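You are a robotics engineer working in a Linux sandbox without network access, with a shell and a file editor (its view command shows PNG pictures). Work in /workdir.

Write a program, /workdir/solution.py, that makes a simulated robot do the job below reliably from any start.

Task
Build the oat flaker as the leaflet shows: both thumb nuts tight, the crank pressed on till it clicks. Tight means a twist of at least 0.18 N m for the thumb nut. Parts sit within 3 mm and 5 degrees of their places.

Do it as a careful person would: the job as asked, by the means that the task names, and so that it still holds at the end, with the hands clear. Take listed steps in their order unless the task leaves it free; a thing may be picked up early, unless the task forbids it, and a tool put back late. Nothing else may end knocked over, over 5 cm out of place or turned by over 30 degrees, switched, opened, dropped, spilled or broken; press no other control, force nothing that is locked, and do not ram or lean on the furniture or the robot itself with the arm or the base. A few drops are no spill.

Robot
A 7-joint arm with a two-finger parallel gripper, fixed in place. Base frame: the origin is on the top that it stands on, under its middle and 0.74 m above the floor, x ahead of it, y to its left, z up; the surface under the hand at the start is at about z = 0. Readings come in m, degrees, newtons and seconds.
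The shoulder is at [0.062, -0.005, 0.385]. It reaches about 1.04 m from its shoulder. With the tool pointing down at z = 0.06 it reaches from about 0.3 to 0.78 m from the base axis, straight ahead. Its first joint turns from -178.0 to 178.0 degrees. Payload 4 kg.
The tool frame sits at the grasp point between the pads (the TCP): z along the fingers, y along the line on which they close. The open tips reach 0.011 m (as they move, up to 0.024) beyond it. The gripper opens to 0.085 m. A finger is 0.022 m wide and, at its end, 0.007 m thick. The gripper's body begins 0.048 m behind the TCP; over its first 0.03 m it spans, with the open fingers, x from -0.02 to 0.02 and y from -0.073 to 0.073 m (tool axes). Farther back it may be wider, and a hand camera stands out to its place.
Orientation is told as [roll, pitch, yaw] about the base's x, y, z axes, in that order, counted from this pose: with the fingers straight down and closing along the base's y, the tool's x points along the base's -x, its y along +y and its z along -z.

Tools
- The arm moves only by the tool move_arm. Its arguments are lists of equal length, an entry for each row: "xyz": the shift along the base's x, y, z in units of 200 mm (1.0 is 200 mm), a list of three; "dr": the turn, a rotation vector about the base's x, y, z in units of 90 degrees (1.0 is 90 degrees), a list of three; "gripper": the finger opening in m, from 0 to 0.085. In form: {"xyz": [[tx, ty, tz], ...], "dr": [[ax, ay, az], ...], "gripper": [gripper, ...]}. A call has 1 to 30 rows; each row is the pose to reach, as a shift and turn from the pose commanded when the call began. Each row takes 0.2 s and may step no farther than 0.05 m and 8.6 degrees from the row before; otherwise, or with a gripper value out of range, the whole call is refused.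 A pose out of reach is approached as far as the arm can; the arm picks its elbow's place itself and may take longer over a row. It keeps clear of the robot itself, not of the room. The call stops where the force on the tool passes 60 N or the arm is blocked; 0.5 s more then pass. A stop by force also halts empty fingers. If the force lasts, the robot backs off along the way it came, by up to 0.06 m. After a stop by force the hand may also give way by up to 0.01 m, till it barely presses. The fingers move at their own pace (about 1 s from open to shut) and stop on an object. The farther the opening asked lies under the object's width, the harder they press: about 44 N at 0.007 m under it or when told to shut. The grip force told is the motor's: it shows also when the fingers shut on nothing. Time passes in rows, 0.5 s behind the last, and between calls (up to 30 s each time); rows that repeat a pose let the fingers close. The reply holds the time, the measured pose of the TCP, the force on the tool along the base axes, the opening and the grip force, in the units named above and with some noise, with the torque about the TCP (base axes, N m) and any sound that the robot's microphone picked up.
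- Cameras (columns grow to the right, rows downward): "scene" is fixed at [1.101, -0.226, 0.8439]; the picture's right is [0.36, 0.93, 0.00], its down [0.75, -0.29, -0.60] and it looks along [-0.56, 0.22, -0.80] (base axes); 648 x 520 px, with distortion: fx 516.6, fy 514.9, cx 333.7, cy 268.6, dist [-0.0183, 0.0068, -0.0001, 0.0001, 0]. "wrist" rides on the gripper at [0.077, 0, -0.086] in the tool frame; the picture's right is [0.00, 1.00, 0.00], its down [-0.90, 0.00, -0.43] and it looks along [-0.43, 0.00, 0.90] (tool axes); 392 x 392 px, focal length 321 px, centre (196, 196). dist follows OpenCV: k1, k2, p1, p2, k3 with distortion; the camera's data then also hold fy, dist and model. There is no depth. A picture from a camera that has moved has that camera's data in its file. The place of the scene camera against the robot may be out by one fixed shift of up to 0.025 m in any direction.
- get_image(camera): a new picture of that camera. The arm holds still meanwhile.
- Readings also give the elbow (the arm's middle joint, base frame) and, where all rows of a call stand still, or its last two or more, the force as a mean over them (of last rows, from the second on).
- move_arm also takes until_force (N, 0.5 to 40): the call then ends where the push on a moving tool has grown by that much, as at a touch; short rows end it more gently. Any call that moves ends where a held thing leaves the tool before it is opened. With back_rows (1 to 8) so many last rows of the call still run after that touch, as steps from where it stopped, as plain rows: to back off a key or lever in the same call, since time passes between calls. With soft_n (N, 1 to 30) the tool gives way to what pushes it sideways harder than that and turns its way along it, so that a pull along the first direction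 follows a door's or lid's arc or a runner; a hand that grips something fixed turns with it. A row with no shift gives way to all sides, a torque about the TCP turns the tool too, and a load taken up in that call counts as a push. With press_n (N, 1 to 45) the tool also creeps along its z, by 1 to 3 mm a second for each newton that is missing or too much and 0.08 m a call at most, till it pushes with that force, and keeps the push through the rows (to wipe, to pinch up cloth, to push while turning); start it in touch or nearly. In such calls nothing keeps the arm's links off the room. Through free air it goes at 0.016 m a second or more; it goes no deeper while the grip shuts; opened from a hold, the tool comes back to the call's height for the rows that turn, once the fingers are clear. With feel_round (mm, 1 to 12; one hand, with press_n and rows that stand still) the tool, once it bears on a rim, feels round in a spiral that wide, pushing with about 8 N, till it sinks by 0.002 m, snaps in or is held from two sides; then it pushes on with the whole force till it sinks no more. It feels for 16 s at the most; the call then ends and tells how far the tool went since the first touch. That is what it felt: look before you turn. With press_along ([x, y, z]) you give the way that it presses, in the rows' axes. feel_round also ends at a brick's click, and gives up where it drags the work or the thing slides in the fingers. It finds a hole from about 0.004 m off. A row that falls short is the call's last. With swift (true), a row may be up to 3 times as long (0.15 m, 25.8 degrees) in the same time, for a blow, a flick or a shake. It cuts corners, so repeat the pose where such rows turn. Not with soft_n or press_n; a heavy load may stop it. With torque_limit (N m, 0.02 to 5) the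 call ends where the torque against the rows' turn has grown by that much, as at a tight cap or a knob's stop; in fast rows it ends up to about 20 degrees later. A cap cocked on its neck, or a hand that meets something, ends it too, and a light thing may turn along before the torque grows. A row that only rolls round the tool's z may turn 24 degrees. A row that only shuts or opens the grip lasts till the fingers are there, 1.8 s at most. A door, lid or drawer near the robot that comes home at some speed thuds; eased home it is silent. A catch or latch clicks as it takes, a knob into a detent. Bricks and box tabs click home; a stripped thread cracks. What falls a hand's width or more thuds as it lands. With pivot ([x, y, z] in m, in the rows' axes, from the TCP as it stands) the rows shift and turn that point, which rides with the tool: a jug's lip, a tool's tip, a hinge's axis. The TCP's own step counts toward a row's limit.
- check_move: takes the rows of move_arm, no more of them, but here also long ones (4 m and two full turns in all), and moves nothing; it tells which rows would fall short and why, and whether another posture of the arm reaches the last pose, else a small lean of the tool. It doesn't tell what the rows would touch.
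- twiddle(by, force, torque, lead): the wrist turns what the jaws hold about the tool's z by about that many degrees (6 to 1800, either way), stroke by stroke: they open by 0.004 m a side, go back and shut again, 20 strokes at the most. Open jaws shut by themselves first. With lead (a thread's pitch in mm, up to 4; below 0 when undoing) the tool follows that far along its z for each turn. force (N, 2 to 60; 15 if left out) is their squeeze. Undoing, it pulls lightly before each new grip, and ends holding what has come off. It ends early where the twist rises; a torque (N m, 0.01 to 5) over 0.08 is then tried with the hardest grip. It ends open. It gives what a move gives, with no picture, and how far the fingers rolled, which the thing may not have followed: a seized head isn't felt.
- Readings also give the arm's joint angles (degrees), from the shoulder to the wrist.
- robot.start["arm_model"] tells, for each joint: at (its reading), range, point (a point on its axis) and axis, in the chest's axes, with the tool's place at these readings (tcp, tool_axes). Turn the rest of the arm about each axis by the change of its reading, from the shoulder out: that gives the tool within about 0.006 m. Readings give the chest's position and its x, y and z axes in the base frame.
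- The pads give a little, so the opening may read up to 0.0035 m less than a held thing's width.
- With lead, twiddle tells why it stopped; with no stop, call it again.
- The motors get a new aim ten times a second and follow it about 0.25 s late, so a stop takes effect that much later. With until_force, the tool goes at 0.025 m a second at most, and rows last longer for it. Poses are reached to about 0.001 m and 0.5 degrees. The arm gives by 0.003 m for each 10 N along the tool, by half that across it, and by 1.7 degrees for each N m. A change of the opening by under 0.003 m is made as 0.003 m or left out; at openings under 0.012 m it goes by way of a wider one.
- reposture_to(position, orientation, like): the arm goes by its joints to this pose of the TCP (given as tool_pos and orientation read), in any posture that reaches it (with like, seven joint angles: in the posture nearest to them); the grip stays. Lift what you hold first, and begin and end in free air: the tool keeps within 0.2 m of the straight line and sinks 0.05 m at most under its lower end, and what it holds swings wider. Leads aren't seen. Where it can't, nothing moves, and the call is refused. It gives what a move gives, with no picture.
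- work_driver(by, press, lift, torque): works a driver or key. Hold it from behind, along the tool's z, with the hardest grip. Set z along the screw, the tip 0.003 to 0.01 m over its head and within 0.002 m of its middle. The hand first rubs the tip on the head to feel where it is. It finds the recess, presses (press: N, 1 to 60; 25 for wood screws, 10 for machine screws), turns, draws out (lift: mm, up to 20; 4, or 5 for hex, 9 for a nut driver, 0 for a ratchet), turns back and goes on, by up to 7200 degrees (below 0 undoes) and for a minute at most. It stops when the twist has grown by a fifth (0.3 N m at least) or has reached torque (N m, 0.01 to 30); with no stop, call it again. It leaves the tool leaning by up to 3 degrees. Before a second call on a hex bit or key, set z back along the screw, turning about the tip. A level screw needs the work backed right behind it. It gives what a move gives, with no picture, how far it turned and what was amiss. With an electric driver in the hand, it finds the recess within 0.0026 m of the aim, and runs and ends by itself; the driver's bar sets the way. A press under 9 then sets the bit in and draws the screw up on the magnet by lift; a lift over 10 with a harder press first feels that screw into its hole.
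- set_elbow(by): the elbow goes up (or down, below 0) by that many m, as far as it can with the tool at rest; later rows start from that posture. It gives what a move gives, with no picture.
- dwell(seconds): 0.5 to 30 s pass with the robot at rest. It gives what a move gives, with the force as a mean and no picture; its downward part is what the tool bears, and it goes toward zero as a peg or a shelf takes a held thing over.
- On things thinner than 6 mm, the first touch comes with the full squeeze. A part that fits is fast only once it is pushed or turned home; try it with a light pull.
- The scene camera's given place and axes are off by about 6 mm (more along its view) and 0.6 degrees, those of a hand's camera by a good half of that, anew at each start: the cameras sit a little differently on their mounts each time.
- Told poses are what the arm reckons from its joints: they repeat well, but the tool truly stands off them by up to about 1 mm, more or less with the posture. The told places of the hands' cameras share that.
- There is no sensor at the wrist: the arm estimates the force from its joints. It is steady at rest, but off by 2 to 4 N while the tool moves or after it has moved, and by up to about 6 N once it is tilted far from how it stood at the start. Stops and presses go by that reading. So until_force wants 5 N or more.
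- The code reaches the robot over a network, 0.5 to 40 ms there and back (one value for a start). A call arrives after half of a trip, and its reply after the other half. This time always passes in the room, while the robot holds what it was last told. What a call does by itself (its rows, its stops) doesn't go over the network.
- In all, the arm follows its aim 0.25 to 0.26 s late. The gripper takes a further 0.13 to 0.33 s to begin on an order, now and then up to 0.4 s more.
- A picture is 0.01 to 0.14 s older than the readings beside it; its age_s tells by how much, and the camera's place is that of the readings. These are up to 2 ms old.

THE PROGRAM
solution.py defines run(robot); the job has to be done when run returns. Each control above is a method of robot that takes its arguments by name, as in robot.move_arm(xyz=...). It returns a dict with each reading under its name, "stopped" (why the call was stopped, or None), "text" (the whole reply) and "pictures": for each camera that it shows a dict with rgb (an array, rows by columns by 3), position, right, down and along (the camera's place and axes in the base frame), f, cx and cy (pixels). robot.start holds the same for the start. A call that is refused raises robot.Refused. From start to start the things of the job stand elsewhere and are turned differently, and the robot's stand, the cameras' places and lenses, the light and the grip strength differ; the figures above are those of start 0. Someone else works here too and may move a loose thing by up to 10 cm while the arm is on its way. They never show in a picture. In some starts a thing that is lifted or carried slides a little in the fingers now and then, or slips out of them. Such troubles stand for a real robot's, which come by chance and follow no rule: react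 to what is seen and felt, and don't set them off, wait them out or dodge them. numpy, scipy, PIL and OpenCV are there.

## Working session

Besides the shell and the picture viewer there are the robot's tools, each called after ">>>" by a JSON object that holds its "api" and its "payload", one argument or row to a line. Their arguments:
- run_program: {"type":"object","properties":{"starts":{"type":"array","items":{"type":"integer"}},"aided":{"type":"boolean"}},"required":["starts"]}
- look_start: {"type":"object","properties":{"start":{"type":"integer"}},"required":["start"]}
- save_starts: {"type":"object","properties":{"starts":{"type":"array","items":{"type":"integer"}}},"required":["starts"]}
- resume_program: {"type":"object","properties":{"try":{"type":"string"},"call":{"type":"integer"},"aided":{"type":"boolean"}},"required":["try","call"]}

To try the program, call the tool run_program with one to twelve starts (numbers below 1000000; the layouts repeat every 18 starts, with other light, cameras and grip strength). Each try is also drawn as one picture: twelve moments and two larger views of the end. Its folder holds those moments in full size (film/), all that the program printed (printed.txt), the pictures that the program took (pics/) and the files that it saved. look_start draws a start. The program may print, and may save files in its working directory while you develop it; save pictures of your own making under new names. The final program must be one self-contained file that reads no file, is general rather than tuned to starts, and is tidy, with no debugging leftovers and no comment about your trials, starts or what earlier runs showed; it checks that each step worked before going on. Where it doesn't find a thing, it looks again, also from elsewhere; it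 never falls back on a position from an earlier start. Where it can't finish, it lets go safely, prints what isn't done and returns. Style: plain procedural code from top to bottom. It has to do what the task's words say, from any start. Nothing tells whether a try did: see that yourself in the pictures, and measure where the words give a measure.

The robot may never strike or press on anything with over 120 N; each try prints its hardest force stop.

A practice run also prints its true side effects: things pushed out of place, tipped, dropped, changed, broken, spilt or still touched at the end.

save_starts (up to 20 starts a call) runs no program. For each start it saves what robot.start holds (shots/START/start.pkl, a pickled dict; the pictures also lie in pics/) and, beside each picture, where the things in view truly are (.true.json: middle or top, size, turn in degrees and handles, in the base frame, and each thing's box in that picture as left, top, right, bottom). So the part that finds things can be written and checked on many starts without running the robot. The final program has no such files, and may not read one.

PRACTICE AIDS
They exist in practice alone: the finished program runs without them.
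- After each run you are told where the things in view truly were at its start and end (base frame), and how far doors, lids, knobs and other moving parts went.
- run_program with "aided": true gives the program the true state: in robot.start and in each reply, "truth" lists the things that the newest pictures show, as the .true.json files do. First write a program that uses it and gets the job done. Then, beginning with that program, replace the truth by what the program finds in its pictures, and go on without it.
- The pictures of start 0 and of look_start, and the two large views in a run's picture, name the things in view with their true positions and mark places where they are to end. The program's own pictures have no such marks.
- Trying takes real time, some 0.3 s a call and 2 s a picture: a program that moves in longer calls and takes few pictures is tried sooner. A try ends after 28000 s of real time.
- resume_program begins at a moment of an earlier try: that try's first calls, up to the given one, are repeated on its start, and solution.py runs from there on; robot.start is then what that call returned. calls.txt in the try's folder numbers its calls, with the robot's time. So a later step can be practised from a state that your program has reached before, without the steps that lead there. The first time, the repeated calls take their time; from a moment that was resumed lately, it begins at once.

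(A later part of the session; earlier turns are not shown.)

```bash
cd /workdir && cat src/60_search.py
```

```text
# ---------------------------------------------------------------- finding things

# The directions of a part that may point down when it lies at rest; the usual one comes first.
UNDERSIDES = {"frame": [-Z], "scoop": [-Z, X, -X, Z], "bearing": [-Z, X, Z, Y], "keeper": [-Z, X, Y],
              "idle roller": [-Z], "drive roller": [-Z], "bridge": [-Z], "nut": [-Z, X, Z],
              "hopper": [-Z, unit([1, 0, -0.45]), Z], "lid": [-Z, unit([0.7, 0, 0.7])], "crank": [-Y, Y]}
MAIN_COLOUR = {"frame": "wood", "hopper": "green", "scoop": "green", "crank": "red", "drive roller": "brass",
               "bridge": "wood", "lid": "wood", "nut": "brass", "keeper": "black", "bearing": "white",
               "idle roller": "steel"}
RANDOM = np.random.default_rng(0)


def evidence(view, colour, skip, on_frame=False):
    """The colour maps from -1 (against) to 1 (for), and 0 where something else is known to be.

    A part that lies on the frame hides it, so then only the frame's pieces of a like colour are left out."""
    free = np.full(view["size"][::-1], 2, np.uint8)
    alike = ("white", "steel") if colour in ("white", "steel") else (colour,)
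    known = [(MODELS[thing["kind"]], thing["T"]) for name, thing in WORLD.items()
             if thing["kind"] in MAIN_COLOUR and name not in skip]
    for shape, T in known + [(hand_shape(view["opening"])["model"], view["tool"]), *view["holding"]]:
        for s in sorted(shape["solids"], key=lambda s: s["corners"][:, 2].max()) * (id(shape) not in skip):
            corners = apply(inverse(eye_of(view)) @ T, s["corners"])
            if corners[:, 2].max() > 0.02:
                corners[:, 2] = corners[:, 2].clip(0.02)
                backdrop = on_frame and shape is MODELS["frame"] and COLOURS[s["colour"]] not in alike
                cv2.fillConvexPoly(free, cv2.convexHull(np.round(project(view, corners)).astype(np.int32)), int(backdrop))
    maps = view["colours"].reshape(len(COLOURS), *free.shape)
    stands_out = 0.62 * view["on board"] * (1 - maps[COLOURS.index("board")]) * (free == 2)
    free = cv2.erode(np.pad(free[2:-2, 2:-2].clip(0, 1), 2), np.ones((3, 3)))
    maps = (2 * np.maximum(maps, np.maximum(maps[COLOURS.index(colour)], stands_out)) - 1) * free
    return cv2.GaussianBlur(maps.reshape(view["colours"].shape), (0, 0), 1)


def silhouette_scores(shape, turns, middles, views, maps):
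    """For many poses: how far the evidence is for a model within its silhouette and against it just outside."""
    points, areas, colours = shape["patches"]
    grow = 1 + 0.008 / np.ptp(shape["corners"], axis=0)
    points = np.float32(np.vstack([points - shape["middle"], (points - shape["middle"]) * grow]))
    areas, colours = np.float32(np.vstack([areas, areas * grow.prod() / grow])), np.tile(colours, 2)
    signs, shares = [np.repeat(pair, len(points) // 2) for pair in ((1.7, -0.7), (0.3, 0.7))]
    scores, totals = np.zeros((2, len(turns)))
    for view, image in zip(views, maps):
        back = inverse(eye_of(view))
        R = np.float32((back[:3, :3] @ turns).transpose(0, 2, 1))
        at = points @ R + np.float32(apply(back, middles))[:, None]
        size = np.maximum(0, -np.einsum("nij,nij->ni", areas @ R, at)) / at[..., 2].clip(0.05)
        uv = np.clip(project(view, at), 0, view["size"] - 1) + colours[:, None] * (0, view["size"][1])
        said = sample(image, uv)
        scores += (size * said) @ signs
        totals += (size * (0.15 + 0.85 * np.abs(said))) @ shares
    return scores / (totals + 1e-9)


def floor_gaps(shape, turns, middles, count=150):
    """For many poses: how far a part is above the board, or above the table where the board isn't."""
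    points = np.vstack([p[::1 + len(p) // count] for p in (shape["point"], shape["corners"])]) - shape["middle"]
    points = apply(inverse(WORLD["board"]["T"]), points @ turns.transpose(0, 2, 1) + middles[:, None])
    inside = 0.02 - np.linalg.norm(np.maximum(np.abs(points[..., :2]) - (0.41, 0.1), 0), axis=-1)
    return (points[..., 2] - BOARD_TOP * ramp(inside, 0, 2 * MM)).min(1)


def settled(shape, T):
    """The pose that a part would sink into from this one, by tilting alone."""
    R, middle, step = T[:3, :3], apply(T, shape["middle"]), 5
    axes = np.array([ORIGIN] + [heading(a) for a in range(0, 360, 15)])
    for _ in range(40):
        turns = Rotation.from_rotvec(axes * step, degrees=True).as_matrix() @ R
        gaps = floor_gaps(shape, turns, np.tile(middle, (len(axes), 1)), 600)
        R, step = turns[gaps.argmax()], step if gaps.max() > gaps[0] + 0.002 * MM else step / 2
        if step < 0.1:
            break
    return pose(middle - gaps.max() * Z - R @ shape["middle"], R)


def search(kind, underside, centre, spread, views, maps, lean, lift, count=200):
    """The pose near a centre whose silhouette suits best, with that side down and leaning about so much.

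    The part is kept `lift` above the floor, or at any height if that is None."""
    shape = MODELS[kind]
    level = Rotation.from_matrix(aligning(underside, -Z))
    turns = Rotation.from_rotvec(np.linspace(0, 360, count)[:, None] * Z, degrees=True) * level
    middles, wobble = np.tile(centre, (count, 1)), np.array([lean, lean, 14.0])
    for step in range(12 if lean else 8):
        changed = ((np.arange(count) >= 10) | (step == 0))[:, None]
        turns = Rotation.from_rotvec(RANDOM.normal(size=(count, 3)) * wobble * changed, degrees=True) * turns
        middles = middles + RANDOM.normal(size=(count, 3)) * spread * changed
        if lift is not None:
            middles[:, 2] += lift - floor_gaps(shape, turns.as_matrix(), middles)
        scores = silhouette_scores(shape, turns.as_matrix(), middles, views, maps)
        best = np.argsort(-scores)[np.arange(count) % 20]
        turns, middles, spread, wobble = turns[best], middles[best], (0.77 if lean else 0.68) * spread, 0.8 * wobble
    R = turns[0].as_matrix()
    return pose(middles[0] - R @ shape["middle"], R), scores[best[0]]


def views_of(point, views):
    """The last few of the views that have the point in them."""
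    return [view for view in views if in_picture(view, pixels(view, point), 0)][-5:]


def twins(kind, T):
    """A pose, and those that give nearly the same silhouette."""
    middle = pose(MODELS[kind]["middle"])
    changes = {"frame": [turn(Z, a) for a in (90, 180, 270)], "drive roller": [turn(Z, 180)], "scoop": [turn(Z, 180)],
               "bearing": [middle @ turn(Y, 180) @ inverse(middle)], "nut": [middle @ turn(Y, 180) @ inverse(middle)]}
    return [T] + [T @ change for change in changes.get(kind, ())]


def judge(name, kind, T, views, maps, prior, bonus):
    """Fits a guess and rates it by its edges and its silhouette; likely ways of lying count more."""
    shape = MODELS[kind]
    T, edges = fit(kind, T, views, (name,), prior)
    turns, middles = T[None, :3, :3], apply(T, shape["middle"])[None]
    quality = max(edges - 0.2, (edges + silhouette_scores(shape, turns, middles, views, maps)[0]) / 2)
    movable = [other for other in WORLD if other == name or other not in ("leaflet", "stand", "frame")]
    plugs_in = (10 if kind == "lid" else 5) * MM
    quality -= 0.4 * ramp(-clearance(apply(T, shape["skin"]), movable, MM) - plugs_in, 0, 5 * MM)
    usual = angle(T[:3, :3] @ UNDERSIDES[kind][0], -Z) < 45 or (kind == "keeper" and T[2, 2] < -0.7)
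    sunk = ramp(floor_gaps(shape, turns, middles)[0], -2 * MM, -6 * MM)
    astray = ramp(off_board(middles[0]), 0.05, 0.1)
    return {"T": T, "quality": quality, "score": quality + bonus + 0.04 * usual - 0.1 * sunk - 0.15 * astray}


NOTHING = {"T": None, "quality": 0, "score": 0}


def over_frame(point):
    at = apply(inverse(WORLD["frame"]["T"]), point)
    return np.abs(at[:2]).max() < 0.12 and at[2] > 0.015


def recognise(name, centre, views, spread=0.01, anywhere=False):
    """Tries each way that a part may lie near a point, on the floor or else at any height, and gives the best."""
    kind, views = KINDS[name], views_of(centre, views)
    if len(views) < 2:
        return NOTHING
    on_frame = anywhere and kind != "frame" and over_frame(centre)
    maps = [evidence(view, MAIN_COLOUR[kind], (name,), on_frame) for view in views]
    lifts = (8 * MM, 0) if kind == "bridge" else (0,)
    ways = [(side, 0, lift) for side in UNDERSIDES[kind] for lift in lifts]
    if anywhere or kind == "frame" or abs(off_board(centre)) < MODELS[kind]["radius"] + 2 * spread:
        ways += [(side, 2 if kind == "frame" else 14, None if anywhere else 0) for side in UNDERSIDES[kind]]
    if on_frame:
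        ways += [(side, lean, None) for side in UNDERSIDES[kind] for lean in (5, 25)]
    results = [search(kind, side, centre, spread, views, maps, lean, lift) for side, lean, lift in ways]
    enough = max(0.15, max(score for _, score in results) - 0.2)
    judged = []
    expected = [WORLD["frame"]["T"] @ home for home in free_homes(kind)] if on_frame else []
    for T in expected + [WORLD[name]["T"]] if name in WORLD else expected:
        if np.linalg.norm(apply(T, MODELS[kind]["middle"]) - centre) < (0.03 if on_frame else 0.015):
            upright = np.abs(T[2, :3]).max() > 0.999 or "roller" in kind
            results.append((T, 1))
            ways.append((Z, 0 if upright and not on_frame else 1, 0))
    for (found, score), (side, lean, _) in zip(results, ways):
        for T in twins(kind, found) if score > enough else ():
            if lean or kind == "frame" or np.abs(side).max() < 1:
                judged.append(judge(name, kind, T, views, maps, trust(8, 6), 0.1 * (kind == "frame")))
            else:
                judged.append(judge(name, kind, T, views, maps, trust((0.2, 0.2, 10), (10, 10, 0.3)), 0.1))
            if lean and kind != "frame":
                T = settled(MODELS[kind], judged[-1]["T"])
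                if gap(T, judged[-1]["T"])[1] < 50:
                    judged.append(judge(name, kind, T, views, maps, trust((0.4, 0.4, 10), (10, 10, 0.4)), 0.08))
    return max(judged + [NOTHING], key=lambda result: result["score"])


def edges_explained(shape, poses, views, skip):
    """For each of the poses: which share of the pictures' edges, where any of them shows the model, lies on its outline."""
    shares = np.zeros(len(poses))
    for view in views:
        tone, region = 16 * np.sqrt(view["rgb"] + 10), np.zeros(view["size"][::-1], np.uint8)
        for T in poses:
            cv2.fillConvexPoly(region, cv2.convexHull(np.round(pixels(view, apply(T, shape["corners"]))).astype(np.int32)), 1)
        slope = np.linalg.norm(np.dstack([cv2.Sobel(tone, -1, 1, 0), cv2.Sobel(tone, -1, 0, 1)]), axis=2) / 4
        edges = ramp(slope, 5, 20) * cv2.dilate(region, np.ones((3, 3)))
        for k, T in enumerate(poses):
            index, drawn = outline(shape, T, view, skip)[0], np.ones(4 * view["size"][::-1], np.uint8)
            ends = shape["point"][index, None] + shape["tangent"][index, None] * [[-1.1 * MM], [1.1 * MM]]
            cv2.polylines(drawn, list(np.round(4 * pixels(view, apply(T, ends))).astype(np.int32)), False, 0)
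            near = ramp(cv2.distanceTransform(drawn, cv2.DIST_L2, 3)[::4, ::4] / 4, 2.5, 1)
            shares[k] += (edges * near).sum() / (edges.sum() + 1) / len(views)
    return shares


def which_way_round(name, T, views):
    """A nut or a bearing bar looks much the same when turned over: the better of the two ways, and by how much it is."""
    kind, shape = KINDS[name], MODELS[KINDS[name]]
    on_edge = kind == "nut" and abs(T[2, 2]) < 0.9
    changes = list(itertools.product((0, 9, -9), (0, 2, -2, 4, -4), (0, 2.5, -2.5))) if on_edge else [(0, 0, 0)]
    pivot, guesses = pose(shape["middle"]), []
    for twin in twins(kind, T):
        resting = settled(shape, twin)
        flat = abs(resting[2, 2]) < 0.02 or np.abs(resting[2, :3]).max() > 0.999
        guesses.append((twin, trust(4, 4), 0))
        for yaw, along, aside in changes:
            change = pose((along * Z + aside * np.cross(Z, resting[2, :3])) * MM, spin(resting[2, :3], yaw))
            guesses.append((resting @ pivot @ change @ inverse(pivot), trust((0.3, 0.3, 10), (10, 10, 0.3)), 0.12 * flat))
    poses, met = zip(*[fit(kind, guess, views, (name,), prior, (3, 2, 2, 1.5, 1.5, 1, 1)) for guess, prior, _ in guesses])
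    merits = edges_explained(shape, poses, views, (name,)) + met + [bonus for _, _, bonus in guesses]
    return poses[merits.argmax()], np.ptp(merits.reshape(2, -1).max(1))


def likely_places(name, views, count, on_frame=False):
    """Where the views agree that a part's colour is: on and round the board, or at any height about the frame."""
    kind, cell = KINDS[name], 0.004
    shape, colour = MODELS[kind], MAIN_COLOUR[kind]
    base, (length, breadth), heights = "board", (0.54, 0.27), [BOARD_TOP + min(shape["radius"] / 2, 0.05) - 0.006]
    if on_frame:
        base, (length, breadth) = "frame", (0.116, 0.116)
        heights = np.arange(0.02, MODELS["frame"]["corners"][:, 2].max() + 0.035, 0.012)
    grid = np.stack(np.meshgrid(np.arange(-length, length, cell), np.arange(-breadth, breadth, cell), heights), -1)
    points = apply(WORLD[base]["T"], grid.reshape(len(grid), -1, 3))
    votes, voters = np.zeros(points.shape[:2]), np.full(points.shape[:2], 0.5)
    for view in views:
        image = np.vsplit(evidence(view, colour, (name,), on_frame), len(COLOURS))[COLOURS.index(colour)]
        vote = sample(image, pixels(view, points))
        votes, voters = votes + vote.clip(0), voters + np.abs(vote)
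    size = {"frame": 0.035, "hopper": 0.015, "scoop": 0.018, "bridge": 0.015, "lid": 0.015}.get(kind, 0.007) / cell
    share, points = (votes / voters).reshape(grid.shape[:3]), points.reshape(-1, 3)
    peaks = (cv2.GaussianBlur(share, (0, 0), size) - 0.8 * cv2.GaussianBlur(share, (0, 0), 2.5 * size)).ravel()
    for other in {"leaflet", "stand"} & set(WORLD):
        peaks[distance(shape_of(other), apply(inverse(WORLD[other]["T"]), points)) < 0] = 0
    places = []
    while len(places) < count and peaks.max() > 0.06:
        places.append(points[peaks.argmax()])
        peaks[np.linalg.norm(points - places[-1], axis=1) < max(0.03, 0.8 * shape["radius"])] = 0
    return places


def find(name, views, frame_too=False):
    """Searches the views for a part; notes it if it is there."""
    places = [(place, False) for place in likely_places(name, views, 6)]
    if frame_too:
        places[1:1] = [(place, True) for place in likely_places(name, views, 3, True)]
    best = NOTHING
    for place, anywhere in places:
        best = max(best, recognise(name, place, views, anywhere=anywhere), key=lambda result: result["score"])
        if best["quality"] > 0.78:
            break
    if best["quality"] > 0.45:
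        put(name, KINDS[name], best["T"])
    return best["quality"]


LEVEL = trust((0.01, 0.01, 5), (50, 50, 0.01))


def find_board(views):
    guesses = [WORLD["board"]["T"] @ pose(X * along) for along in (-0.03, 0, 0.03)]
    fits = [fit("board", T, views, ("board",), LEVEL, (18, 14, 10, 8, 6, 4, 3, 2, 1.5)) for T in guesses]
    put("board", "board", max(fits, key=lambda found: found[1])[0])
    for view in views:
        sort_colours(view)


def find_leaflet(views):
    """The leaflet stands along one side of the board: the side where green drawings show."""
    sheet = np.mgrid[-0.2:0.2:60j, 0.19:0.3:20j, 0:0:1j].reshape(3, -1).T
    sheet[:, 2] = 2 * (sheet[:, 1] - 0.19)
    sides = [WORLD["board"]["T"] @ turn(Z, a) for a in (0, 180)]
    green = np.zeros(2)
    for (k, side), view in itertools.product(enumerate(sides), views):
        uv = pixels(view, apply(side, sheet))
        shown = in_picture(view, uv) & ~covered(view, apply(side, sheet))
        green[k] += shown @ sample(view["colours"], (uv + (0, COLOURS.index("green") * view["size"][1]))[None])[0]
    fits = [fit("leaflet", sides[green.argmax()] @ pose((along, out, 0)), views, ("leaflet",), LEVEL, (12, 8, 5, 3, 2, 1.5))
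            for along in np.arange(-0.12, 0.13, 0.04) for out in (0.165, 0.195, 0.225)]
    put("leaflet", "leaflet", max(fits, key=lambda found: found[1])[0])
```

```bash
cd /workdir && cat src/70_grips.py
```

```text
# ---------------------------------------------------------------- grips

def cloud(xs, ys, zs):
    """Points a millimetre apart that fill a line or a rectangle."""
    spans = [np.arange(span[0], span[-1] + 0.01) for span in map(np.atleast_1d, (xs, ys, zs))]
    return np.stack(np.meshgrid(*spans), -1).reshape(-1, 3) * MM


def grips_on(kind, closing, approach, across, contact, spots, depths, pitches, offsets=(0,), cost=0.0):
    """Tool poses, in a part's frame, whose pads cover enough of the contact points (lengths in mm).

    The pads close along one axis; their tips go so deep past a spot, from a direction pitched about that axis.
    Where they touch a round part along a line, they must also cover some way to both sides of it."""
    found, shape, tip = [], MODELS[kind], tip_reach(across * MM)
    line_contact = (np.ptp(contact, axis=0) > 0).sum() == 1
    aside = 2 * MM * line_contact * unit(np.cross(closing, contact[-1] - contact[0]))
    for side, spot, pitch, depth, offset in itertools.product((1, -1), spots, pitches, depths, offsets):
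        z = spin(closing, pitch) @ approach
        R = np.c_[np.cross(side * closing, z), side * closing, z]
        G = pose(np.array(spot) * MM + z * (depth * MM - tip) + R[:, 0] * offset * MM, R)
        on_pad = apply(inverse(G), contact + np.array([ORIGIN, aside, -aside])[:, None])
        inside = (np.abs(on_pad[..., 0]) < 10.51 * MM) & (on_pad[..., 2] < tip) & (on_pad[..., 2] > tip - 28 * MM)
        on_pad = on_pad[0, inside.all(0)]
        size = len(on_pad) if line_contact else 0.8 * np.sqrt(len(on_pad))
        if size < 5:
            continue
        centre = on_pad.mean(0)
        if distance(hand_shape((across + 3) * MM)["whole"], apply(inverse(G), shape["skin"])).min() > 0.9 * MM:
            lever = apply(G, centre) - shape["middle"]
            found.append({"G": G, "width": across * MM, "centre": centre, "off middle": np.hypot(*lever[:2]),
                          "cost": cost + 10 / min(size, 14) + 25 * np.linalg.norm(lever) + 30 * abs(centre[0])})
    return found


def grips_of(kind):
    """All ways to hold a kind of part."""
    if "grips" in MODELS[kind]:
        return MODELS[kind]["grips"]
    around, upper = range(0, 360, 15), range(-60, 61, 15)
    if kind in ("bearing", "keeper"):
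        high = 21 if kind == "bearing" else 12
        spots = [(0, y, high / 2) for y in (0, 18, 37)]
        top = cloud((-7, 7), (-47, 47), high / 2)
        top = top[(np.abs(np.abs(top[:, 1]) - 15.5 * MM) > 4.5 * MM) | (kind == "keeper")]
        found = (grips_on(kind, X, -Z, 16, cloud(0, (-47, 47), (0.5, high)), spots, (high / 2 - 3, 0.5, -2), around)
                 + grips_on(kind, Z, X, high, top, spots, (5, 1, -2), around))
    elif kind == "scoop":
        found = grips_on(kind, X, -Z, 58, cloud(0, (-38, 38), (2, 35)), [(0, y, 28) for y in (0, 25, -25)],
                         (12, 4), range(-60, 61, 15))
        for y in (-41.6, 41.6):
            found += grips_on(kind, Y, -Z, 2.4, cloud((-24, 24), y, (16, 35.5)), [(0, y, 30)], (0.5, 8, -2),
                              range(-45, 46, 15), (0, 10, -10))
        for roll in (0, 15, -15, 30, -30):
            found += grips_on(kind, spin(Y, roll) @ X, spin(Y, roll) @ -Z, 15.8, cloud(0, (-59, -53), 20),
                              [(0, -58, 20)], (8,), upper, cost=1)
    elif kind == "bridge":
        found = grips_on(kind, Y, -Z, 48, cloud((-55, 55), 0, (0.5, 7.5)), [(x, 0, 4) for x in (0, 20, 40)],
                         (5, 2, 0), range(-45, 46, 15))
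    elif kind == "nut":
        rim = cloud(0, 0, (4.4, 13.5))
        found = grips_on(kind, X, -Z, 25.4, rim, [(0, 0, 9)], (5, 2.5), range(0, 181, 15), (0, 5, -5))
        for low, pitches in ((1.6, (30, 45, 60)), (12.2, (120, 135, 150))):
            found += grips_on(kind, X, -Z, 25.4, rim, [(0, y, low) for y in (0, 2, -2)], (0,), pitches, (11, -11))
    elif kind == "hopper":
        found = grips_on(kind, X, -Z, 58, cloud(0, 0, (43, 65)), [(0, 0, 54)], (8, 2), range(0, 181, 15))
    elif kind == "lid":
        found = (grips_on(kind, X, -Z, 21.6, cloud(0, 0, (19.5, 30.5)), [(0, 0, 25)], (7, 3), range(0, 61, 15), (0, 4, -4))
                 + grips_on(kind, X, -Z, 58.6, cloud(0, 0, (6, 11)), [(0, 0, 8.5)], (4,), range(0, 181, 15), cost=1))
    elif kind == "crank":
        found = []
        for roll in (0, 15, -15, 165, 180, 195):
            found += grips_on(kind, spin(X, roll) @ Z, spin(X, roll) @ Y, 20, cloud((1, 21), 0, 0), [(4, 0, 0), (1, 0, 0)],
                              (6, 3.5), (-30, -15, -7, 0, 7, 15, 30), (0, 2, -2))
    else:
        face = cloud(0, (-14, 14), (-14, 14))
        found = (grips_on(kind, X, -Z, 64, face[np.linalg.norm(face, axis=1) < 14 * MM], [(0, 0, 10)], (4.5,), (0,),
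                          (0, 3.5, -3.5), cost=0.5)
                 + grips_on(kind, Y, -Z, 30, cloud((-31, 31), 0, 0), [(0, 0, 0)], (7,), range(-45, 46, 15)))
    MODELS[kind]["grips"] = {key: np.array([grip[key] for grip in found]) for key in found[0]}
    return MODELS[kind]["grips"]


def symmetries(kind):
    """The turns that leave a part looking as before."""
    if kind in ROUND:
        return [turn(Z, a) for a in range(0, 360, 15)]
    if "roller" in kind:
        return [turn(X, a) @ turn(Z, b) for a in range(0, 360, 5) for b in (0, 180)[:1 + (kind == "idle roller")]]
    same = [turn(Z, a) for a in (0, 180)[:1 + (kind in ("bearing", "keeper", "bridge"))]]
    if kind in ("keeper", "bridge"):
        same += [pose(2 * MODELS[kind]["middle"]) @ turn(Y, 180) @ T for T in same]
    return same


def hand_clearance(tools, opening, skip=(), extra=(), limit=0.01):
    """The least distance between the hand, at any of the tool poses, and the known and extra things."""
    hand = hand_shape(opening)
    tools = np.reshape(tools, (-1, 4, 4))
    least = clearance(hand["fine"] @ tools[:, :3, :3].transpose(0, 2, 1) + tools[:, None, :3, 3], skip, limit)
    things = [(thing["kind"], thing["T"]) for name, thing in WORLD.items() if name not in skip] + list(extra)
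    for (kind, T), tool_pose in itertools.product(things, tools):
        shape, relative = MODELS[kind], inverse(tool_pose) @ T
        if least > 0 and "skin" in shape and distance(hand["whole"], apply(relative, [shape["middle"]]))[0] < shape["radius"]:
            least = min(least, distance(hand["whole"], apply(relative, shape["skin"])).min())
    return least


# ---------------------------------------------------------------- planning how to get a part to its seat

BACK_OFF = 0.05


def stop_at(kind, T, cost=0.0, seat=None):
    """A pose where a part is taken or left, with the tool's pose and a first cost for each grip there."""
    grips = grips_of(kind)
    tools = (T @ np.array(symmetries(kind)))[:, None] @ grips["G"]
    costs = np.full(tools.shape[:2], cost, float)
    tilt = np.degrees(np.arccos(np.clip(-tools[..., 2, 2], -1, 1)))
    lowest = (tools[..., 2, 3] + tip_reach(grips["width"]) * tools[..., 2, 2] - 0.011 * np.abs(tools[..., 2, 0])
              - (grips["width"] / 2 + 0.007) * np.abs(tools[..., 2, 1]))
    floor = BOARD_TOP if apply(T, MODELS[kind]["corners"])[:, 2].min() > BOARD_TOP - MM else 0
    costs += (tilt / 40) ** 2 + 1.5 * tools[..., 2, 0].clip(-1, 0) ** 2
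    for failed in STATE["failed"]:
        costs += 2.5 * ((np.abs(tools - failed)[..., :3, :] < (0.2, 0.2, 0.2, 0.012)).all((-1, -2)))
    costs[(tilt > 92) | (lowest < floor + MM)] = np.inf
    if seat and kind in ("bearing", "keeper", "bridge"):
        costs += (grips["off middle"] / 0.015) ** 2
    if seat and kind == "nut":
        costs[:, (grips["G"][:, 2, 2] > -0.999) | (np.abs(grips["centre"][:, 0]) > MM)] = np.inf
    open_ = np.isfinite(costs)
    if open_.any():
        q, ok = postures(tools[open_])
        costs[open_] += np.where(ok, 0.12 * (q[:, 4] ** 2 + q[:, 6] ** 2) + 3 * (np.abs(q[:, 3] - 1.45) - 0.75).clip(0) ** 2
                                 + 2 * q[:, 2] ** 2, np.inf)
    return {"T": T, "tools": tools, "costs": costs, "openings": {}, "seat": seat}


def way_in(T, seat):
    """The tool poses that lead to a tool pose: along the fingers, or along a seat's path."""
    if seat is None:
        return [shifted(T, -BACK_OFF * T[:3, 2]), T]
    return [shifted(T, shift) for shift in seat["path"]] + [T]


def try_out(name, kind, stop, variant, grip):
    """What the tightness of the room costs for one grip at one stop, and how wide to open there."""
    T, across, seat = stop["tools"][variant, grip], grips_of(kind)["width"][grip], stop["seat"]
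    if clearance(apply(T, hand_shape(across + 6 * MM)["fine"]), (name,), 2 * MM) < MM:
        return np.inf, None
    ins, outs = way_in(T, seat), way_in(T, None)
    ways = ins, outs, [T, shifted(T, 0.07 * Z)], [outs[0], shifted(outs[0], 0.07 * Z)]
    paths = [np.concatenate([line(a, b, 0.02) for a, b in zip(way, way[1:])]) for way in ways]
    q, ok = postures(ins[0])
    if not ok[0] or not line_reachable(np.concatenate(paths), q[0]):
        return np.inf, None
    others = [other for other in WORLD if other not in FLOOR]
    if hand_clearance(T, across, others) < 1.2 * MM:
        return np.inf, None
    best = (np.inf, None)
    for play in (3 * MM,) if seat else (7 * MM, 4 * MM):
        opening = min(0.085, max(0.0125, across + 2 * play))
        room = hand_clearance(paths[1], opening, FLOOR + (name,))
        if room < MM or hand_clearance(paths[1], opening, others, [(kind, stop["T"])]) < MM:
            continue
        if seat:
            room = min(room, hand_clearance(paths[0], across, (name,)))
            load = apply(inverse(T) @ stop["T"], MODELS[kind]["skin"])
            if clearance(np.array([apply(at, load) for at in paths[0]]), (name, "frame")) < 2 * MM:
                continue
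        if room >= MM:
            best = min(best, (3.5 * max(0, 1 - room / (7 * MM)) ** 2 + 0.6 * (play == 4 * MM), opening))
            if room > 6 * MM:
                break
    return best


def chosen(kind, stop, variant, grip):
    T = stop["tools"][variant, grip]
    return {"tool": T, "part": T @ inverse(grips_of(kind)["G"][grip]), "opening": stop["openings"][variant, grip],
            "seat": stop["seat"]}


def best_stop(name, stops, grip):
    """The cheapest of the stops at which the hand can leave a part that it holds by a given grip."""
    options = sorted((cost, k, variant) for k, stop in enumerate(stops) for variant, cost in enumerate(stop["costs"][:, grip]))
    for cost, k, variant in options:
        if np.isfinite(cost):
            cost, stops[k]["openings"][variant, grip] = try_out(name, KINDS[name], stops[k], variant, grip)
            if np.isfinite(cost):
                return chosen(KINDS[name], stops[k], variant, grip)
    return None


def cheapest_plan(name, kind, first, between, seats):
    """The first transfer on the cheapest way from a stop to one of the seats, by any of the stops between."""
    stops = [first] + between + seats
    grip_costs = grips_of(kind)["cost"] + 2.5
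    table = np.array([stop["costs"].min(0) for stop in stops])
    for _ in range(1500):
        remaining = np.r_[np.full(1 + len(between), np.inf), np.zeros(len(seats))]
        for _ in range(4):
            onward = table[1:] + remaining[1:, None]
            total = table[:1 + len(between)] + grip_costs + onward.min(0)
            remaining[:1 + len(between)] = total.min(1)
        if not np.isfinite(remaining[0]):
            return None
        steps, here = [], 0
        while here <= len(between) and len(steps) < 8:
            grip = total[here].argmin()
            steps += [(here, grip), (1 + onward[:, grip].argmin(), grip)]
            here = steps[-1][0]
        steps = [(k, stops[k]["costs"][:, grip].argmin(), grip) for k, grip in steps]
        untried = [(k, variant, grip) for k, variant, grip in steps if (variant, grip) not in stops[k]["openings"]]
        if not untried:
            take, leave = [chosen(kind, stops[k], variant, grip) for k, variant, grip in steps[:2]]
            grips, grip = grips_of(kind), steps[0][2]
            hold = {"index": grip, "grip": inverse(grips["G"][grip]), "width": grips["width"][grip],
                    "centre": grips["centre"][grip]}
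            return {"take": take, "leave": leave, "hold": hold, "cost": remaining[0], "transfers": len(steps) // 2}
        for k, variant, grip in untried:
            cost, stops[k]["openings"][variant, grip] = try_out(name, kind, stops[k], variant, grip)
            stops[k]["costs"][variant, grip] += cost
            table[k, grip] = stops[k]["costs"][:, grip].min()
    return None


def free_spots(name):
    """Places on the board with room round them and within easy reach, the best first."""
    spots = apply(WORLD["board"]["T"], np.mgrid[-0.38:0.38:39j, -0.07:0.07:8j, BOARD_TOP:BOARD_TOP:1j].reshape(3, -1).T)
    room = np.array([clearance(spot + np.outer((0.005, 0.06), Z), FLOOR + (name,), 0.11) for spot in spots])
    merit = np.where(room > min(0.04, MODELS[KINDS[name]]["radius"] + 0.012), room, -np.inf)
    merit -= 0.25 * np.abs(np.linalg.norm(spots, axis=1) - 0.52)
    best = []
    while len(best) < 3 and np.isfinite(merit.max()):
        best.append(spots[merit.argmax()])
        merit[np.linalg.norm(spots - best[-1], axis=1) < 0.07] = -np.inf
    return best


def resting_stops(name, spot):
    """The poses in which a part can be left at a spot, to be taken again by another grip."""
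    kind, stops = KINDS[name], []
    shape = MODELS[kind]
    for side in UNDERSIDES[kind]:
        upright_round = kind in ROUND and abs(side[2]) == 1
        for yaw in range(0, 360, 360 if upright_round else 30) if np.abs(side).max() == 1 else ():
            R = spin(Z, yaw) @ aligning(side, -Z)
            T = pose(spot - R @ shape["middle"], R)
            T = shifted(T, Z * (BOARD_TOP - apply(T, shape["corners"])[:, 2].min()))
            if clearance(apply(T, shape["skin"]), FLOOR + (name,)) > 8 * MM:
                stops.append(stop_at(kind, T))
    return stops


def plan_for(name):
    """How to take a part and where to leave it next: in one of the seats, or on the board in another pose."""
    kind = KINDS[name]
    first = stop_at(kind, WORLD[name]["T"])
    goals = [stop_at(kind, seat["T"], seat["cost"], seat) for seat in seats_for(kind)]
    best = cheapest_plan(name, kind, first, [], goals)
    for spot in free_spots(name) if best is None or best["cost"] > 11 else ():
        plan = cheapest_plan(name, kind, first, resting_stops(name, spot), goals)
        if plan and (best is None or plan["cost"] < best["cost"]):
            best = plan
        if plan:
            break
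    return best


# ---------------------------------------------------------------- the seats (mm, in the frame's axes)

def join(name, home, T):
    """Makes a seated part one with the frame's model; T is its pose in the frame's axes."""
    STATE["seated"][name] = {"kind": KINDS[name], "home": home, "T": T}
    WORLD.pop(name, None)
    MODELS["frame"] = joined(MODELS["frame"], MODELS[KINDS[name]], T)


def free_homes(kind):
    """Where a kind of part belongs and none of its kind sits yet."""
    places = {"scoop": [(0, -6, 15.5)], "bearing": [(-42, 0, 71.2), (42, 0, 71.2)], "idle roller": [(0, 15.5, 87.3)],
              "drive roller": [(0, -15.5, 87.3)], "keeper": [(-42, 0, 92.2), (42, 0, 92.2)], "bridge": [(0, 0, 104.2)],
              "nut": [(-42, 0, 112.2), (42, 0, 112.2)], "hopper": [(0, 0, 105.2)], "lid": [(0, 0, 165.2)],
              "crank": [(63, -15.5, 87.3)]}
    taken = [part["home"][:2, 3] / MM for part in STATE["seated"].values() if part["kind"] == kind]
    return [pose(np.array(place) * MM) for place in places[kind] if all(np.linalg.norm(at - place[:2]) > 5 for at in taken)]


def seats_for(kind):
    """The free seats of a kind of part: where it is let go, and the shifts that lead there.

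    A keeper is taken on down by the spare height, until it sits or the finger tips touch the rollers."""
    frame, seats = WORLD["frame"]["T"], []
    for home in free_homes(kind):
        above = 129 - home[2, 3] / MM
        if kind == "scoop":
            ways = [(pose(), [(0, -out, 125), (0, -out, 20), (0, -out, 1.5), (0, 0, 1.5)], cost)
                    for out, cost in ((60, 0), (40, 1), (20, 2))]
        elif kind == "crank":
            ways = [(pose(out * MM * X) @ turn(X, a), [(34 - out, 0, 0), (22 - out, 0, 0)], out + 2 + abs(a) / 60)
                    for a in range(-90, 91, 15) for out in (-2, 0.5, 3, 6)]
        elif kind == "nut":
            ways = [(pose(8 * MM * Z), [(0, 0, 30), (0, 0, 9)], 0)]
        elif kind in ("hopper", "lid"):
            ways = [(pose(), [(0, 0, 40), (0, 0, 12)], 0)]
        elif "roller" in kind:
            ways = [(pose(high * MM * Z), [(0, 0, 70), (0, 0, 22)], 0.15 * high) for high in (0, 2.5)]
        else:
            ways = [(pose(high * MM * Z), [(0, 0, above + 20 - high), (0, 0, above - high)], 0.15 * high)
                    for high in ((0, 3, 5.5) if kind == "keeper" else (0,))]
        for change, path, cost in ways:
            seats.append({"home": home, "T": frame @ home @ change, "cost": cost, "shifts": np.array(path) * MM,
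                          "path": np.array(path) * MM @ frame[:3, :3].T, "spare": change[2, 3] * (kind == "keeper")})
    return seats
```

```bash
cd /workdir && cat src/80_watching.py src/85_handling.py
```

```text
# ---------------------------------------------------------------- keeping track of things

SURE = 0.55
SEEMS_NEARER = 1.1 * MM  # by so much a part in the fingers looks nearer to the camera than it is


class Stuck(Exception):
    """The job can't go on."""


def views_round(target, reach, slants, skip=(), earlier=()):
    """Pictures of a target from several sides, after the earlier ones."""
    views = list(earlier)
    for slant in slants:
        view = look(target, reach, slant, views, skip)
        views += [view] if view else []
    return views


def survey(slant, aside=0.03):
    """Pictures all along the board."""
    stops = [(u, aside * (-1) ** k, BOARD_TOP) for k, u in enumerate(np.linspace(-0.42, 0.42, 7))]
    views = []
    for stop in sorted(apply(WORLD["board"]["T"], stops), key=np.linalg.norm):
        view = look(stop, 0.45, slant, views[-1:])
        views += [view] if view else []
    return views


def take_stock():
    """Finds the board, the leaflet and the parts, and how the camera sits."""
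    pictures = STATE["robot"].start["pictures"]
    STATE["told mount"] = STATE["mount"] = inverse(tool()) @ camera_pose(pictures["wrist"])
    put("board", "board", board_in_scene(view_of(pictures["scene"])))
    put("unknown", "unknown", WORLD["board"]["T"])
    put("room", "room", WORLD["board"]["T"])
    move(shifted(tool(), Z * max(0, 0.34 - tool()[2, 3])))
    views = survey(16)
    del WORLD["unknown"]
    find_board(views)
    put("room", "room", WORLD["board"]["T"])
    find_leaflet(views)
    large = ["frame", "hopper", "bridge", "lid"]
    for name in large:
        find(name, views)
    if "frame" not in WORLD and find("frame", survey(28, 0.08)) < 0.45:
        raise Stuck("the frame was not found")
    close = views_round(middle_of("frame"), 0.24, (10, 45, 45, 45), ("frame",))
    calibrate(views + close, [name for name in ["board"] + large if name in WORLD])
    for name in KINDS:
        find(name, views + close if name == "frame" else views)
    calibrate(views + close, [name for name in ["board", *KINDS] if name in WORLD])
    STATE["frame at start"] = STATE["frame at survey"] = WORLD["frame"]["T"]
    for name, kind in (("bridge", "rest"), ("idle roller", "cradle"), ("drive roller", "cradle")):
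        if name in WORLD:
            along = unit(WORLD[name]["T"][:3, 0] * (1, 1, 0))
            put(f"{name}'s {kind}", kind, pose((*middle_of(name)[:2], BOARD_TOP), np.c_[along, np.cross(Z, along), Z]))


def audit(views):
    """Forgets the loose parts that the views should show but don't."""
    for name in [name for name in KINDS if name in WORLD and name != "frame"]:
        points = apply(WORLD[name]["T"], shape_of(name)["patches"][0])
        showing = [view for view in views
                   if (in_picture(view, pixels(view, points)) & ~covered(view, points, (name,))).mean() > 0.7]
        if showing and colouring(KINDS[name], WORLD[name]["T"], showing, (name,)) < 0.15:
            del WORLD[name]


def inspect(name, anywhere):
    """Finds from close by how a part lies near its noted place, with more pictures while in doubt; gives how well it was seen."""
    kind, views = KINDS[name], []
    for slants in ((20, 40), (55, 30), (45, 60)):
        centre = middle_of(name)
        views = views_round(centre, 0.15 + 1.1 * shape_of(name)["radius"], slants, (name,), views)
        found = recognise(name, centre, views, anywhere=anywhere)
        for place in likely_places(name, views, 2) if found["quality"] < 0.7 else ():
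            found = max(found, recognise(name, place, views), key=lambda result: result["score"])
        if found["quality"] < 0.42:
            break
        T, margin = which_way_round(name, found["T"], views) if kind in ("nut", "bearing") else (found["T"], 1)
        put(name, kind, T)
        if np.linalg.norm(middle_of(name) - centre) > 0.01:
            views = []
        elif margin > (0.25 if kind == "nut" else 0.12) and found["quality"] > SURE:
            break
    return found["quality"]


def locate(name):
    """Makes sure from close by where a part lies, and searches for it if it isn't where it was."""
    last = STATE["lost"].pop(name, None)
    for attempt in range(5):
        if name in WORLD:
            last = middle_of(name)
            if inspect(name, last[2] > 0.06 or attempt > 1) > SURE - 0.03 * attempt:
                return True
            del WORLD[name]
        for home in free_homes(KINDS[name]) if attempt == 1 and name != "frame" else ():
            put(name, KINDS[name], WORLD["frame"]["T"] @ home)
            if inspect(name, True) > SURE + 0.05:
                return True
            del WORLD[name]
        if attempt == 0 and last is not None:
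            views = views_round(last * (1, 1, 0), 0.38, (15, 30, 30))
        else:
            views = survey(12 + 6 * attempt, 0.1 * (-1) ** attempt)
        audit(views)
        for lost in [name] + [other for other in KINDS if other != name]:
            if lost not in WORLD and lost not in STATE["seated"] and lost != (STATE["held"] or {}).get("name"):
                find(lost, views)
    return False


def spin_lock(kind, T):
    """The weight that keeps a round part from turning about its axis in a fit."""
    turns = (0.1, 1e3, 1e3) if "roller" in kind else (1e3, 1e3, 0.1 if kind in ROUND else 1e3)
    return trust(turns, 1e3, T[:3, :3])


def see_grip(view):
    """Measures how the held part sits between the fingers; gives how well it was seen.

    One picture tells little of depth, so the part keeps its depth in the fingers unless it has clearly slid."""
    held, axes = STATE["held"], view["tool"][:3, :3]
    shape, pads = MODELS[held["kind"]], pose(held["centre"])

    def shown(T):
        return outline(shape, T, view, (id(shape),))[1].sum()

    def fitted(slip, turns, depth):
        guess = view["tool"] @ slip @ held["grip"]
        lever = apply(view["tool"], held["centre"]) - guess[:3, 3]
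        prior = trust(turns, (3, 0.3, depth), axes, lever) + spin_lock(held["kind"], guess)
        T, quality = fit(held["kind"], guess, [view], (id(shape),), prior, (4, 3, 2, 2, 1.5, 1.5, 1, 1))
        return T, quality * min(1, 1.1 * np.sqrt(shown(T) / expected))

    expected = shown(view["tool"] @ held["grip"])
    if expected < 25:
        return 0.5
    (T, quality), free = fitted(pose(), 0.15, 0.03), fitted(pose(), (0.15, 6, 0.15), 3)
    for x, z, pitch in ((0, 0, 0), (0, 0, 9), (0, 0, -9), (0, 5, 0), (5, 0, 0), (-5, 0, 0), (0, -4, 0), (0, 9, 0),
                        (0, 0, 20), (0, 0, -20), (0, 0, 35), (0, 0, -35)):
        if max(quality, free[1]) > 0.72:
            break
        other = fitted(pose(np.array((x, 0, z)) * MM) @ pads @ turn(Y, pitch) @ inverse(pads), (2, 6, 1), 3)
        if other[1] > max(quality, free[1], 0.55) + 0.08:
            free = other
    slid = shifted(free[0], axes @ unit((held["centre"] - STATE["mount"][:3, 3]) * (1, 0, 1)) * SEEMS_NEARER)
    off, turned = gap(slid @ inverse(held["grip"]) @ pads, T @ inverse(held["grip"]) @ pads)
    if max(off, np.radians(turned) * shape["radius"]) > 2.5 * MM and free[1] > quality + 0.04:
        T = slid
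    quality = max(quality, free[1])
    if quality > 0.4:
        held["grip"] = inverse(view["tool"]) @ T
        view["holding"] = ((shape, T),)
    return quality


def see_frame(views):
    """Measures the frame's pose anew; False if it isn't near where it was. It keeps its height and tilt unless it has rocked."""
    before = WORLD["frame"]["T"]
    T, quality = fit("frame", before, views, ("frame",), trust(1, 3))
    for far, count in ((0.006, 6), (0.012, 12), (0.018, 16)):
        for a in np.arange(count) * 360 / count if quality < 0.7 else ():
            other = fit("frame", shifted(before, far * heading(a)), views, ("frame",), trust((1, 1, 2), 3))
            if other[1] > quality + 0.06:
                T, quality = other
    if angle(T[:3, 2], before[:3, 2]) < {1: 1.5, 2: 0.9}.get(len(views), 0):
        steady = nudged(before, difference(T, before) * (0, 0, 1, 1, 1, 0))
        T, quality = fit("frame", steady, views, ("frame",), trust((0.005, 0.005, 2), (3, 3, 0.01)), (3, 2, 1.5, 1, 1))
    if quality > 0.5:
        put("frame", "frame", T)
    return quality > 0.5


def locate_frame():
    if not see_frame(views_round(middle_of("frame"), 0.26, (25, 45), ("frame",))):
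        if not locate("frame"):
            raise Stuck("the frame is lost")
        measure_frame()


def measure_frame():
    return see_frame(views_round(middle_of("frame"), 0.24, (10, 45, 45, 45), ("frame",)))


def follow_board():
    """Where the frame has moved, the board may have slid along, with all that lies on it."""
    if gap(WORLD["frame"]["T"], STATE["frame at survey"])[0] < 0.01:
        return
    before, STATE["frame at survey"] = WORLD["board"]["T"], WORLD["frame"]["T"]
    riding = [name for name in WORLD if name not in (*FLOOR, "frame", "room") and off_board(middle_of(name)) < 0]
    find_board(survey(16))
    for name in riding:
        WORLD[name]["T"] = WORLD["board"]["T"] @ inverse(before) @ WORLD[name]["T"]


# ---------------------------------------------------------------- taking and leaving parts

# In mm: how far aside and how high a seated part may seem to be, and how far its seat truly lets it move.
LEEWAY = {"scoop": (2.3, 3, 2.3), "idle roller": (4, 4.2, (2, 0.3, 0)), "drive roller": (4, 4.2, (2, 0.3, 0)),
          "nut": (3, 3, 0), "hopper": (3.5, 3, 1), "lid": (4, 3, 2), "crank": (5, 3.5, (2, 0, 0))}


def feel(goal, step=2 * MM, limit=7):
    """Moves gently, and stops at a touch; gives the distance that was left."""
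    move(goal, step=step, until_force=limit)
    return gap(goal, tool())[0]


def holding():
    """Whether the fingers still stand at the held part's width."""
    return -4.5 * MM < width() - STATE["held"]["width"] < 3 * MM


def held_corners():
    return apply(tool() @ STATE["held"]["grip"], MODELS[STATE["held"]["kind"]]["corners"])


def lift():
    """Raises the held part off what it lay on, and clear of the frame's pins if it was among them."""
    frame, corners = WORLD["frame"]["T"], held_corners()
    if (np.abs(apply(inverse(frame), corners.mean(0))[:2]) > (0.07, 0.06)).any():
        return move(shifted(tool(), 0.04 * Z), step=0.008)
    rise = apply(frame, MODELS["frame"]["corners"])[:, 2].max() + 0.015 - corners[:, 2].min()
    return feel(shifted(tool(), max(rise, 0.03) * frame[:3, 2]), 5 * MM, 12) < 3 * MM


def take(name, plan):
    """Picks a part up; False if it isn't in the hand afterwards."""
    kind, goal, opening = KINDS[name], plan["take"]["tool"], plan["take"]["opening"]
    back = pose(-BACK_OFF * Z)
    if not travel(goal @ back, opening):
        return False
    before = WORLD[name]["T"]
    T, quality = fit(kind, before, [snap()], (name,), trust((0.3, 0.3, 2), (2, 2, 0.3)) + spin_lock(kind, before))
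    if quality < 0.35 or gap(T, before)[0] > 5 * MM:
        return False
    goal = T @ inverse(before) @ goal
    settle(goal @ back)
    if feel(goal, 4 * MM, 8) < 2 * MM:
        fingers(0)
        STATE["held"] = {"name": name, "kind": kind, **plan["hold"]}
        STATE["held"]["grip"] = pose(apply(inverse(tool()), goal[:3, 3]) * (1, 0, 1)) @ plan["hold"]["grip"]
        if holding():
            del WORLD[name]
            if lift() and holding() and see_grip(snap()) > 0.4:
                return True
            put(name, kind, T)
            if holding():
                feel(goal, 4 * MM)
        STATE["held"] = None
        fingers(opening)
    move(tool() @ back, step=0.012)
    return False


def let_go(opening):
    """Opens the fingers and backs away along them."""
    held, STATE["held"] = STATE["held"], None
    put(held["name"], held["kind"], tool() @ held["grip"])
    fingers(opening)
    move(tool() @ pose(-BACK_OFF * Z), step=0.012)


def set_down(stop):
    """Leaves the held part on the board; False if the hand couldn't get there."""
    held = STATE["held"]
    if not travel(shifted(stop["part"] @ inverse(held["grip"]), 0.04 * Z)) or not holding():
        return False
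    see_grip(snap())
    goal = stop["part"] @ inverse(held["grip"])
    settle(shifted(goal, 0.012 * Z))
    feel(shifted(goal, -0.5 * MM * Z), 1.5 * MM, 6)
    let_go(stop["opening"])
    return True


def put_aside():
    """Frees the hand: sets down what it still holds, wherever there is room."""
    held = STATE["held"]
    for spot in free_spots(held["name"]):
        stop = holding() and best_stop(held["name"], resting_stops(held["name"], spot), held["index"])
        if stop and set_down(stop):
            return
    if holding():
        feel(shifted(tool(), Z * (BOARD_TOP - held_corners()[:, 2].min())), 4 * MM)
        let_go(min(0.085, held["width"] + 0.012))
    else:
        STATE["held"], STATE["lost"][held["name"]] = None, tool()[:3, 3]


def work_in(goal, along):
    """Slides the held part to its goal, and feels round for the way wherever it catches; with a nut it always does.

    Feeling round may leave the hand astray, so the part is set straight after it, and turned a little if it stays caught."""
    held, stalls = STATE["held"], 0

    def off():
        return (tool() @ held["grip"] - goal)[:3, 3]

    STATE["clicked"] = False
    for near in {"nut": (-3, 2.5, 3.5, 3.5), "crank": (6,) * 4, "keeper": (6,) * 7}.get(held["kind"], (2.8,) * 6):
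        feel(shifted(STATE["aim"], (max(-off() @ along, 0) + 0.5 * MM) * along), 3 * MM, 6)
        caught_at = off() @ along
        if not holding() or STATE["clicked"] or caught_at > -near * MM:
            return holding() and (STATE["clicked"] or caught_at < 6 * MM)
        if move(STATE["aim"], rest=2, press_n=9, feel_round=3, press_along=along.tolist()):
            feel(shifted(STATE["aim"], -3 * MM * along), MM, 2)
        if not holding() or STATE["clicked"]:
            return holding()
        see_grip(snap())
        stalls = stalls + 1 if off() @ along < min(caught_at + 2 * MM, -near * MM, -2.5 * MM) else 0
        aside = off() - (off() @ along) * along
        excess = unit(aside) * max(0, np.linalg.norm(aside) - 2.5 * MM)
        wiggle = spin(along, 1.3 * ((stalls + 1) // 2) * (-1) ** stalls)
        straight = pose(goal[:3, 3] + off() - excess, wiggle @ goal[:3, :3]) @ inverse(held["grip"])
        if gap(straight, tool())[1] > 10:
            return False
        if gap(straight, tool())[0] > MM or gap(straight, tool())[1] > 0.7:
            feel(straight, 2 * MM, 12)
    return False


def bring_to_seat(stop):
    """Carries the held part along its seat's path, looking at part and frame on the way."""
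    held, seat = STATE["held"], stop["seat"]
    release = inverse(WORLD["frame"]["T"]) @ stop["part"]

    def aim(shift):
        return WORLD["frame"]["T"] @ pose(shift) @ release @ inverse(held["grip"])

    if not travel(aim(seat["shifts"][0])):
        return False
    for count, shift in enumerate(seat["shifts"]):
        if count and feel(aim(shift), 5 * MM) > 2.5 * MM or not holding():
            return False
        if count < 2:
            view = snap()
            if see_grip(view) < 0.4 or not see_frame([view]):
                return False
            settle(aim(shift))
    return work_in(WORLD["frame"]["T"] @ shifted(release, -seat["spare"] * Z), -unit(seat["path"][-1]))


def back_out(stop):
    """Draws the hand back out of a seat that the part didn't go into."""
    out = unit(stop["seat"]["path"][-1])
    left = (stop["tool"][:3, 3] + stop["seat"]["path"][0] - tool()[:3, 3]) @ out
    if left > 0 and gap(stop["tool"], tool())[0] < 0.15:
        feel(shifted(tool(), left * out), 5 * MM, 20)


def check_seat(name, home):
    """Looks, twice if in doubt, whether a part that was let go sits in its seat, and if so counts it to the frame."""
    kind = KINDS[name]
    aside, high, play = LEEWAY.get(kind, (3.5, 3.5, 0.4))
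    for slants in ((35, 50), (20, 40, 55)):
        put(name, kind, WORLD["frame"]["T"] @ home)
        views = views_round(middle_of(name), 0.21, slants, (name,))
        if not (views and see_frame(views)):
            locate_frame()
            continue
        frame = WORLD["frame"]["T"]
        if kind == "crank":
            guesses = [frame @ home @ pose(out * MM * X) @ turn(X, a)
                       for out in (0, 7) for a in (0, 15, -15, 35, -35, 60, -60, 90, -90)]
        else:
            guesses = [frame @ pose(above * MM * Z) @ home for above in (0, 5, 9, 20, 30, 41)]
        T, quality = max((fit(kind, guess, views, (name,), trust(3, 3) + spin_lock(kind, guess)) for guess in guesses),
                         key=lambda found: found[1] - 0.05 * (gap(found[0], guesses[0])[0] > 3 * MM))
        put(name, kind, T)
        off = difference(inverse(frame) @ T, home)[3:] / MM
        askew = angle(T[:3, 0], frame[:3, 0]) if kind == "crank" else gap(T, frame @ home)[1]
        misfit = max(np.hypot(*off[:2]) / aside, abs(off[2]) / high, askew / (8 if kind in ("nut", "crank") else 4))
        if quality > 0.45 and misfit < 1:
            join(name, home, shifted(home, np.clip(off, -np.array(play), play) * (MM, MM, 0)))
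            return True
        if quality > 0.6 and misfit > 1.7:
            break
    return False
```

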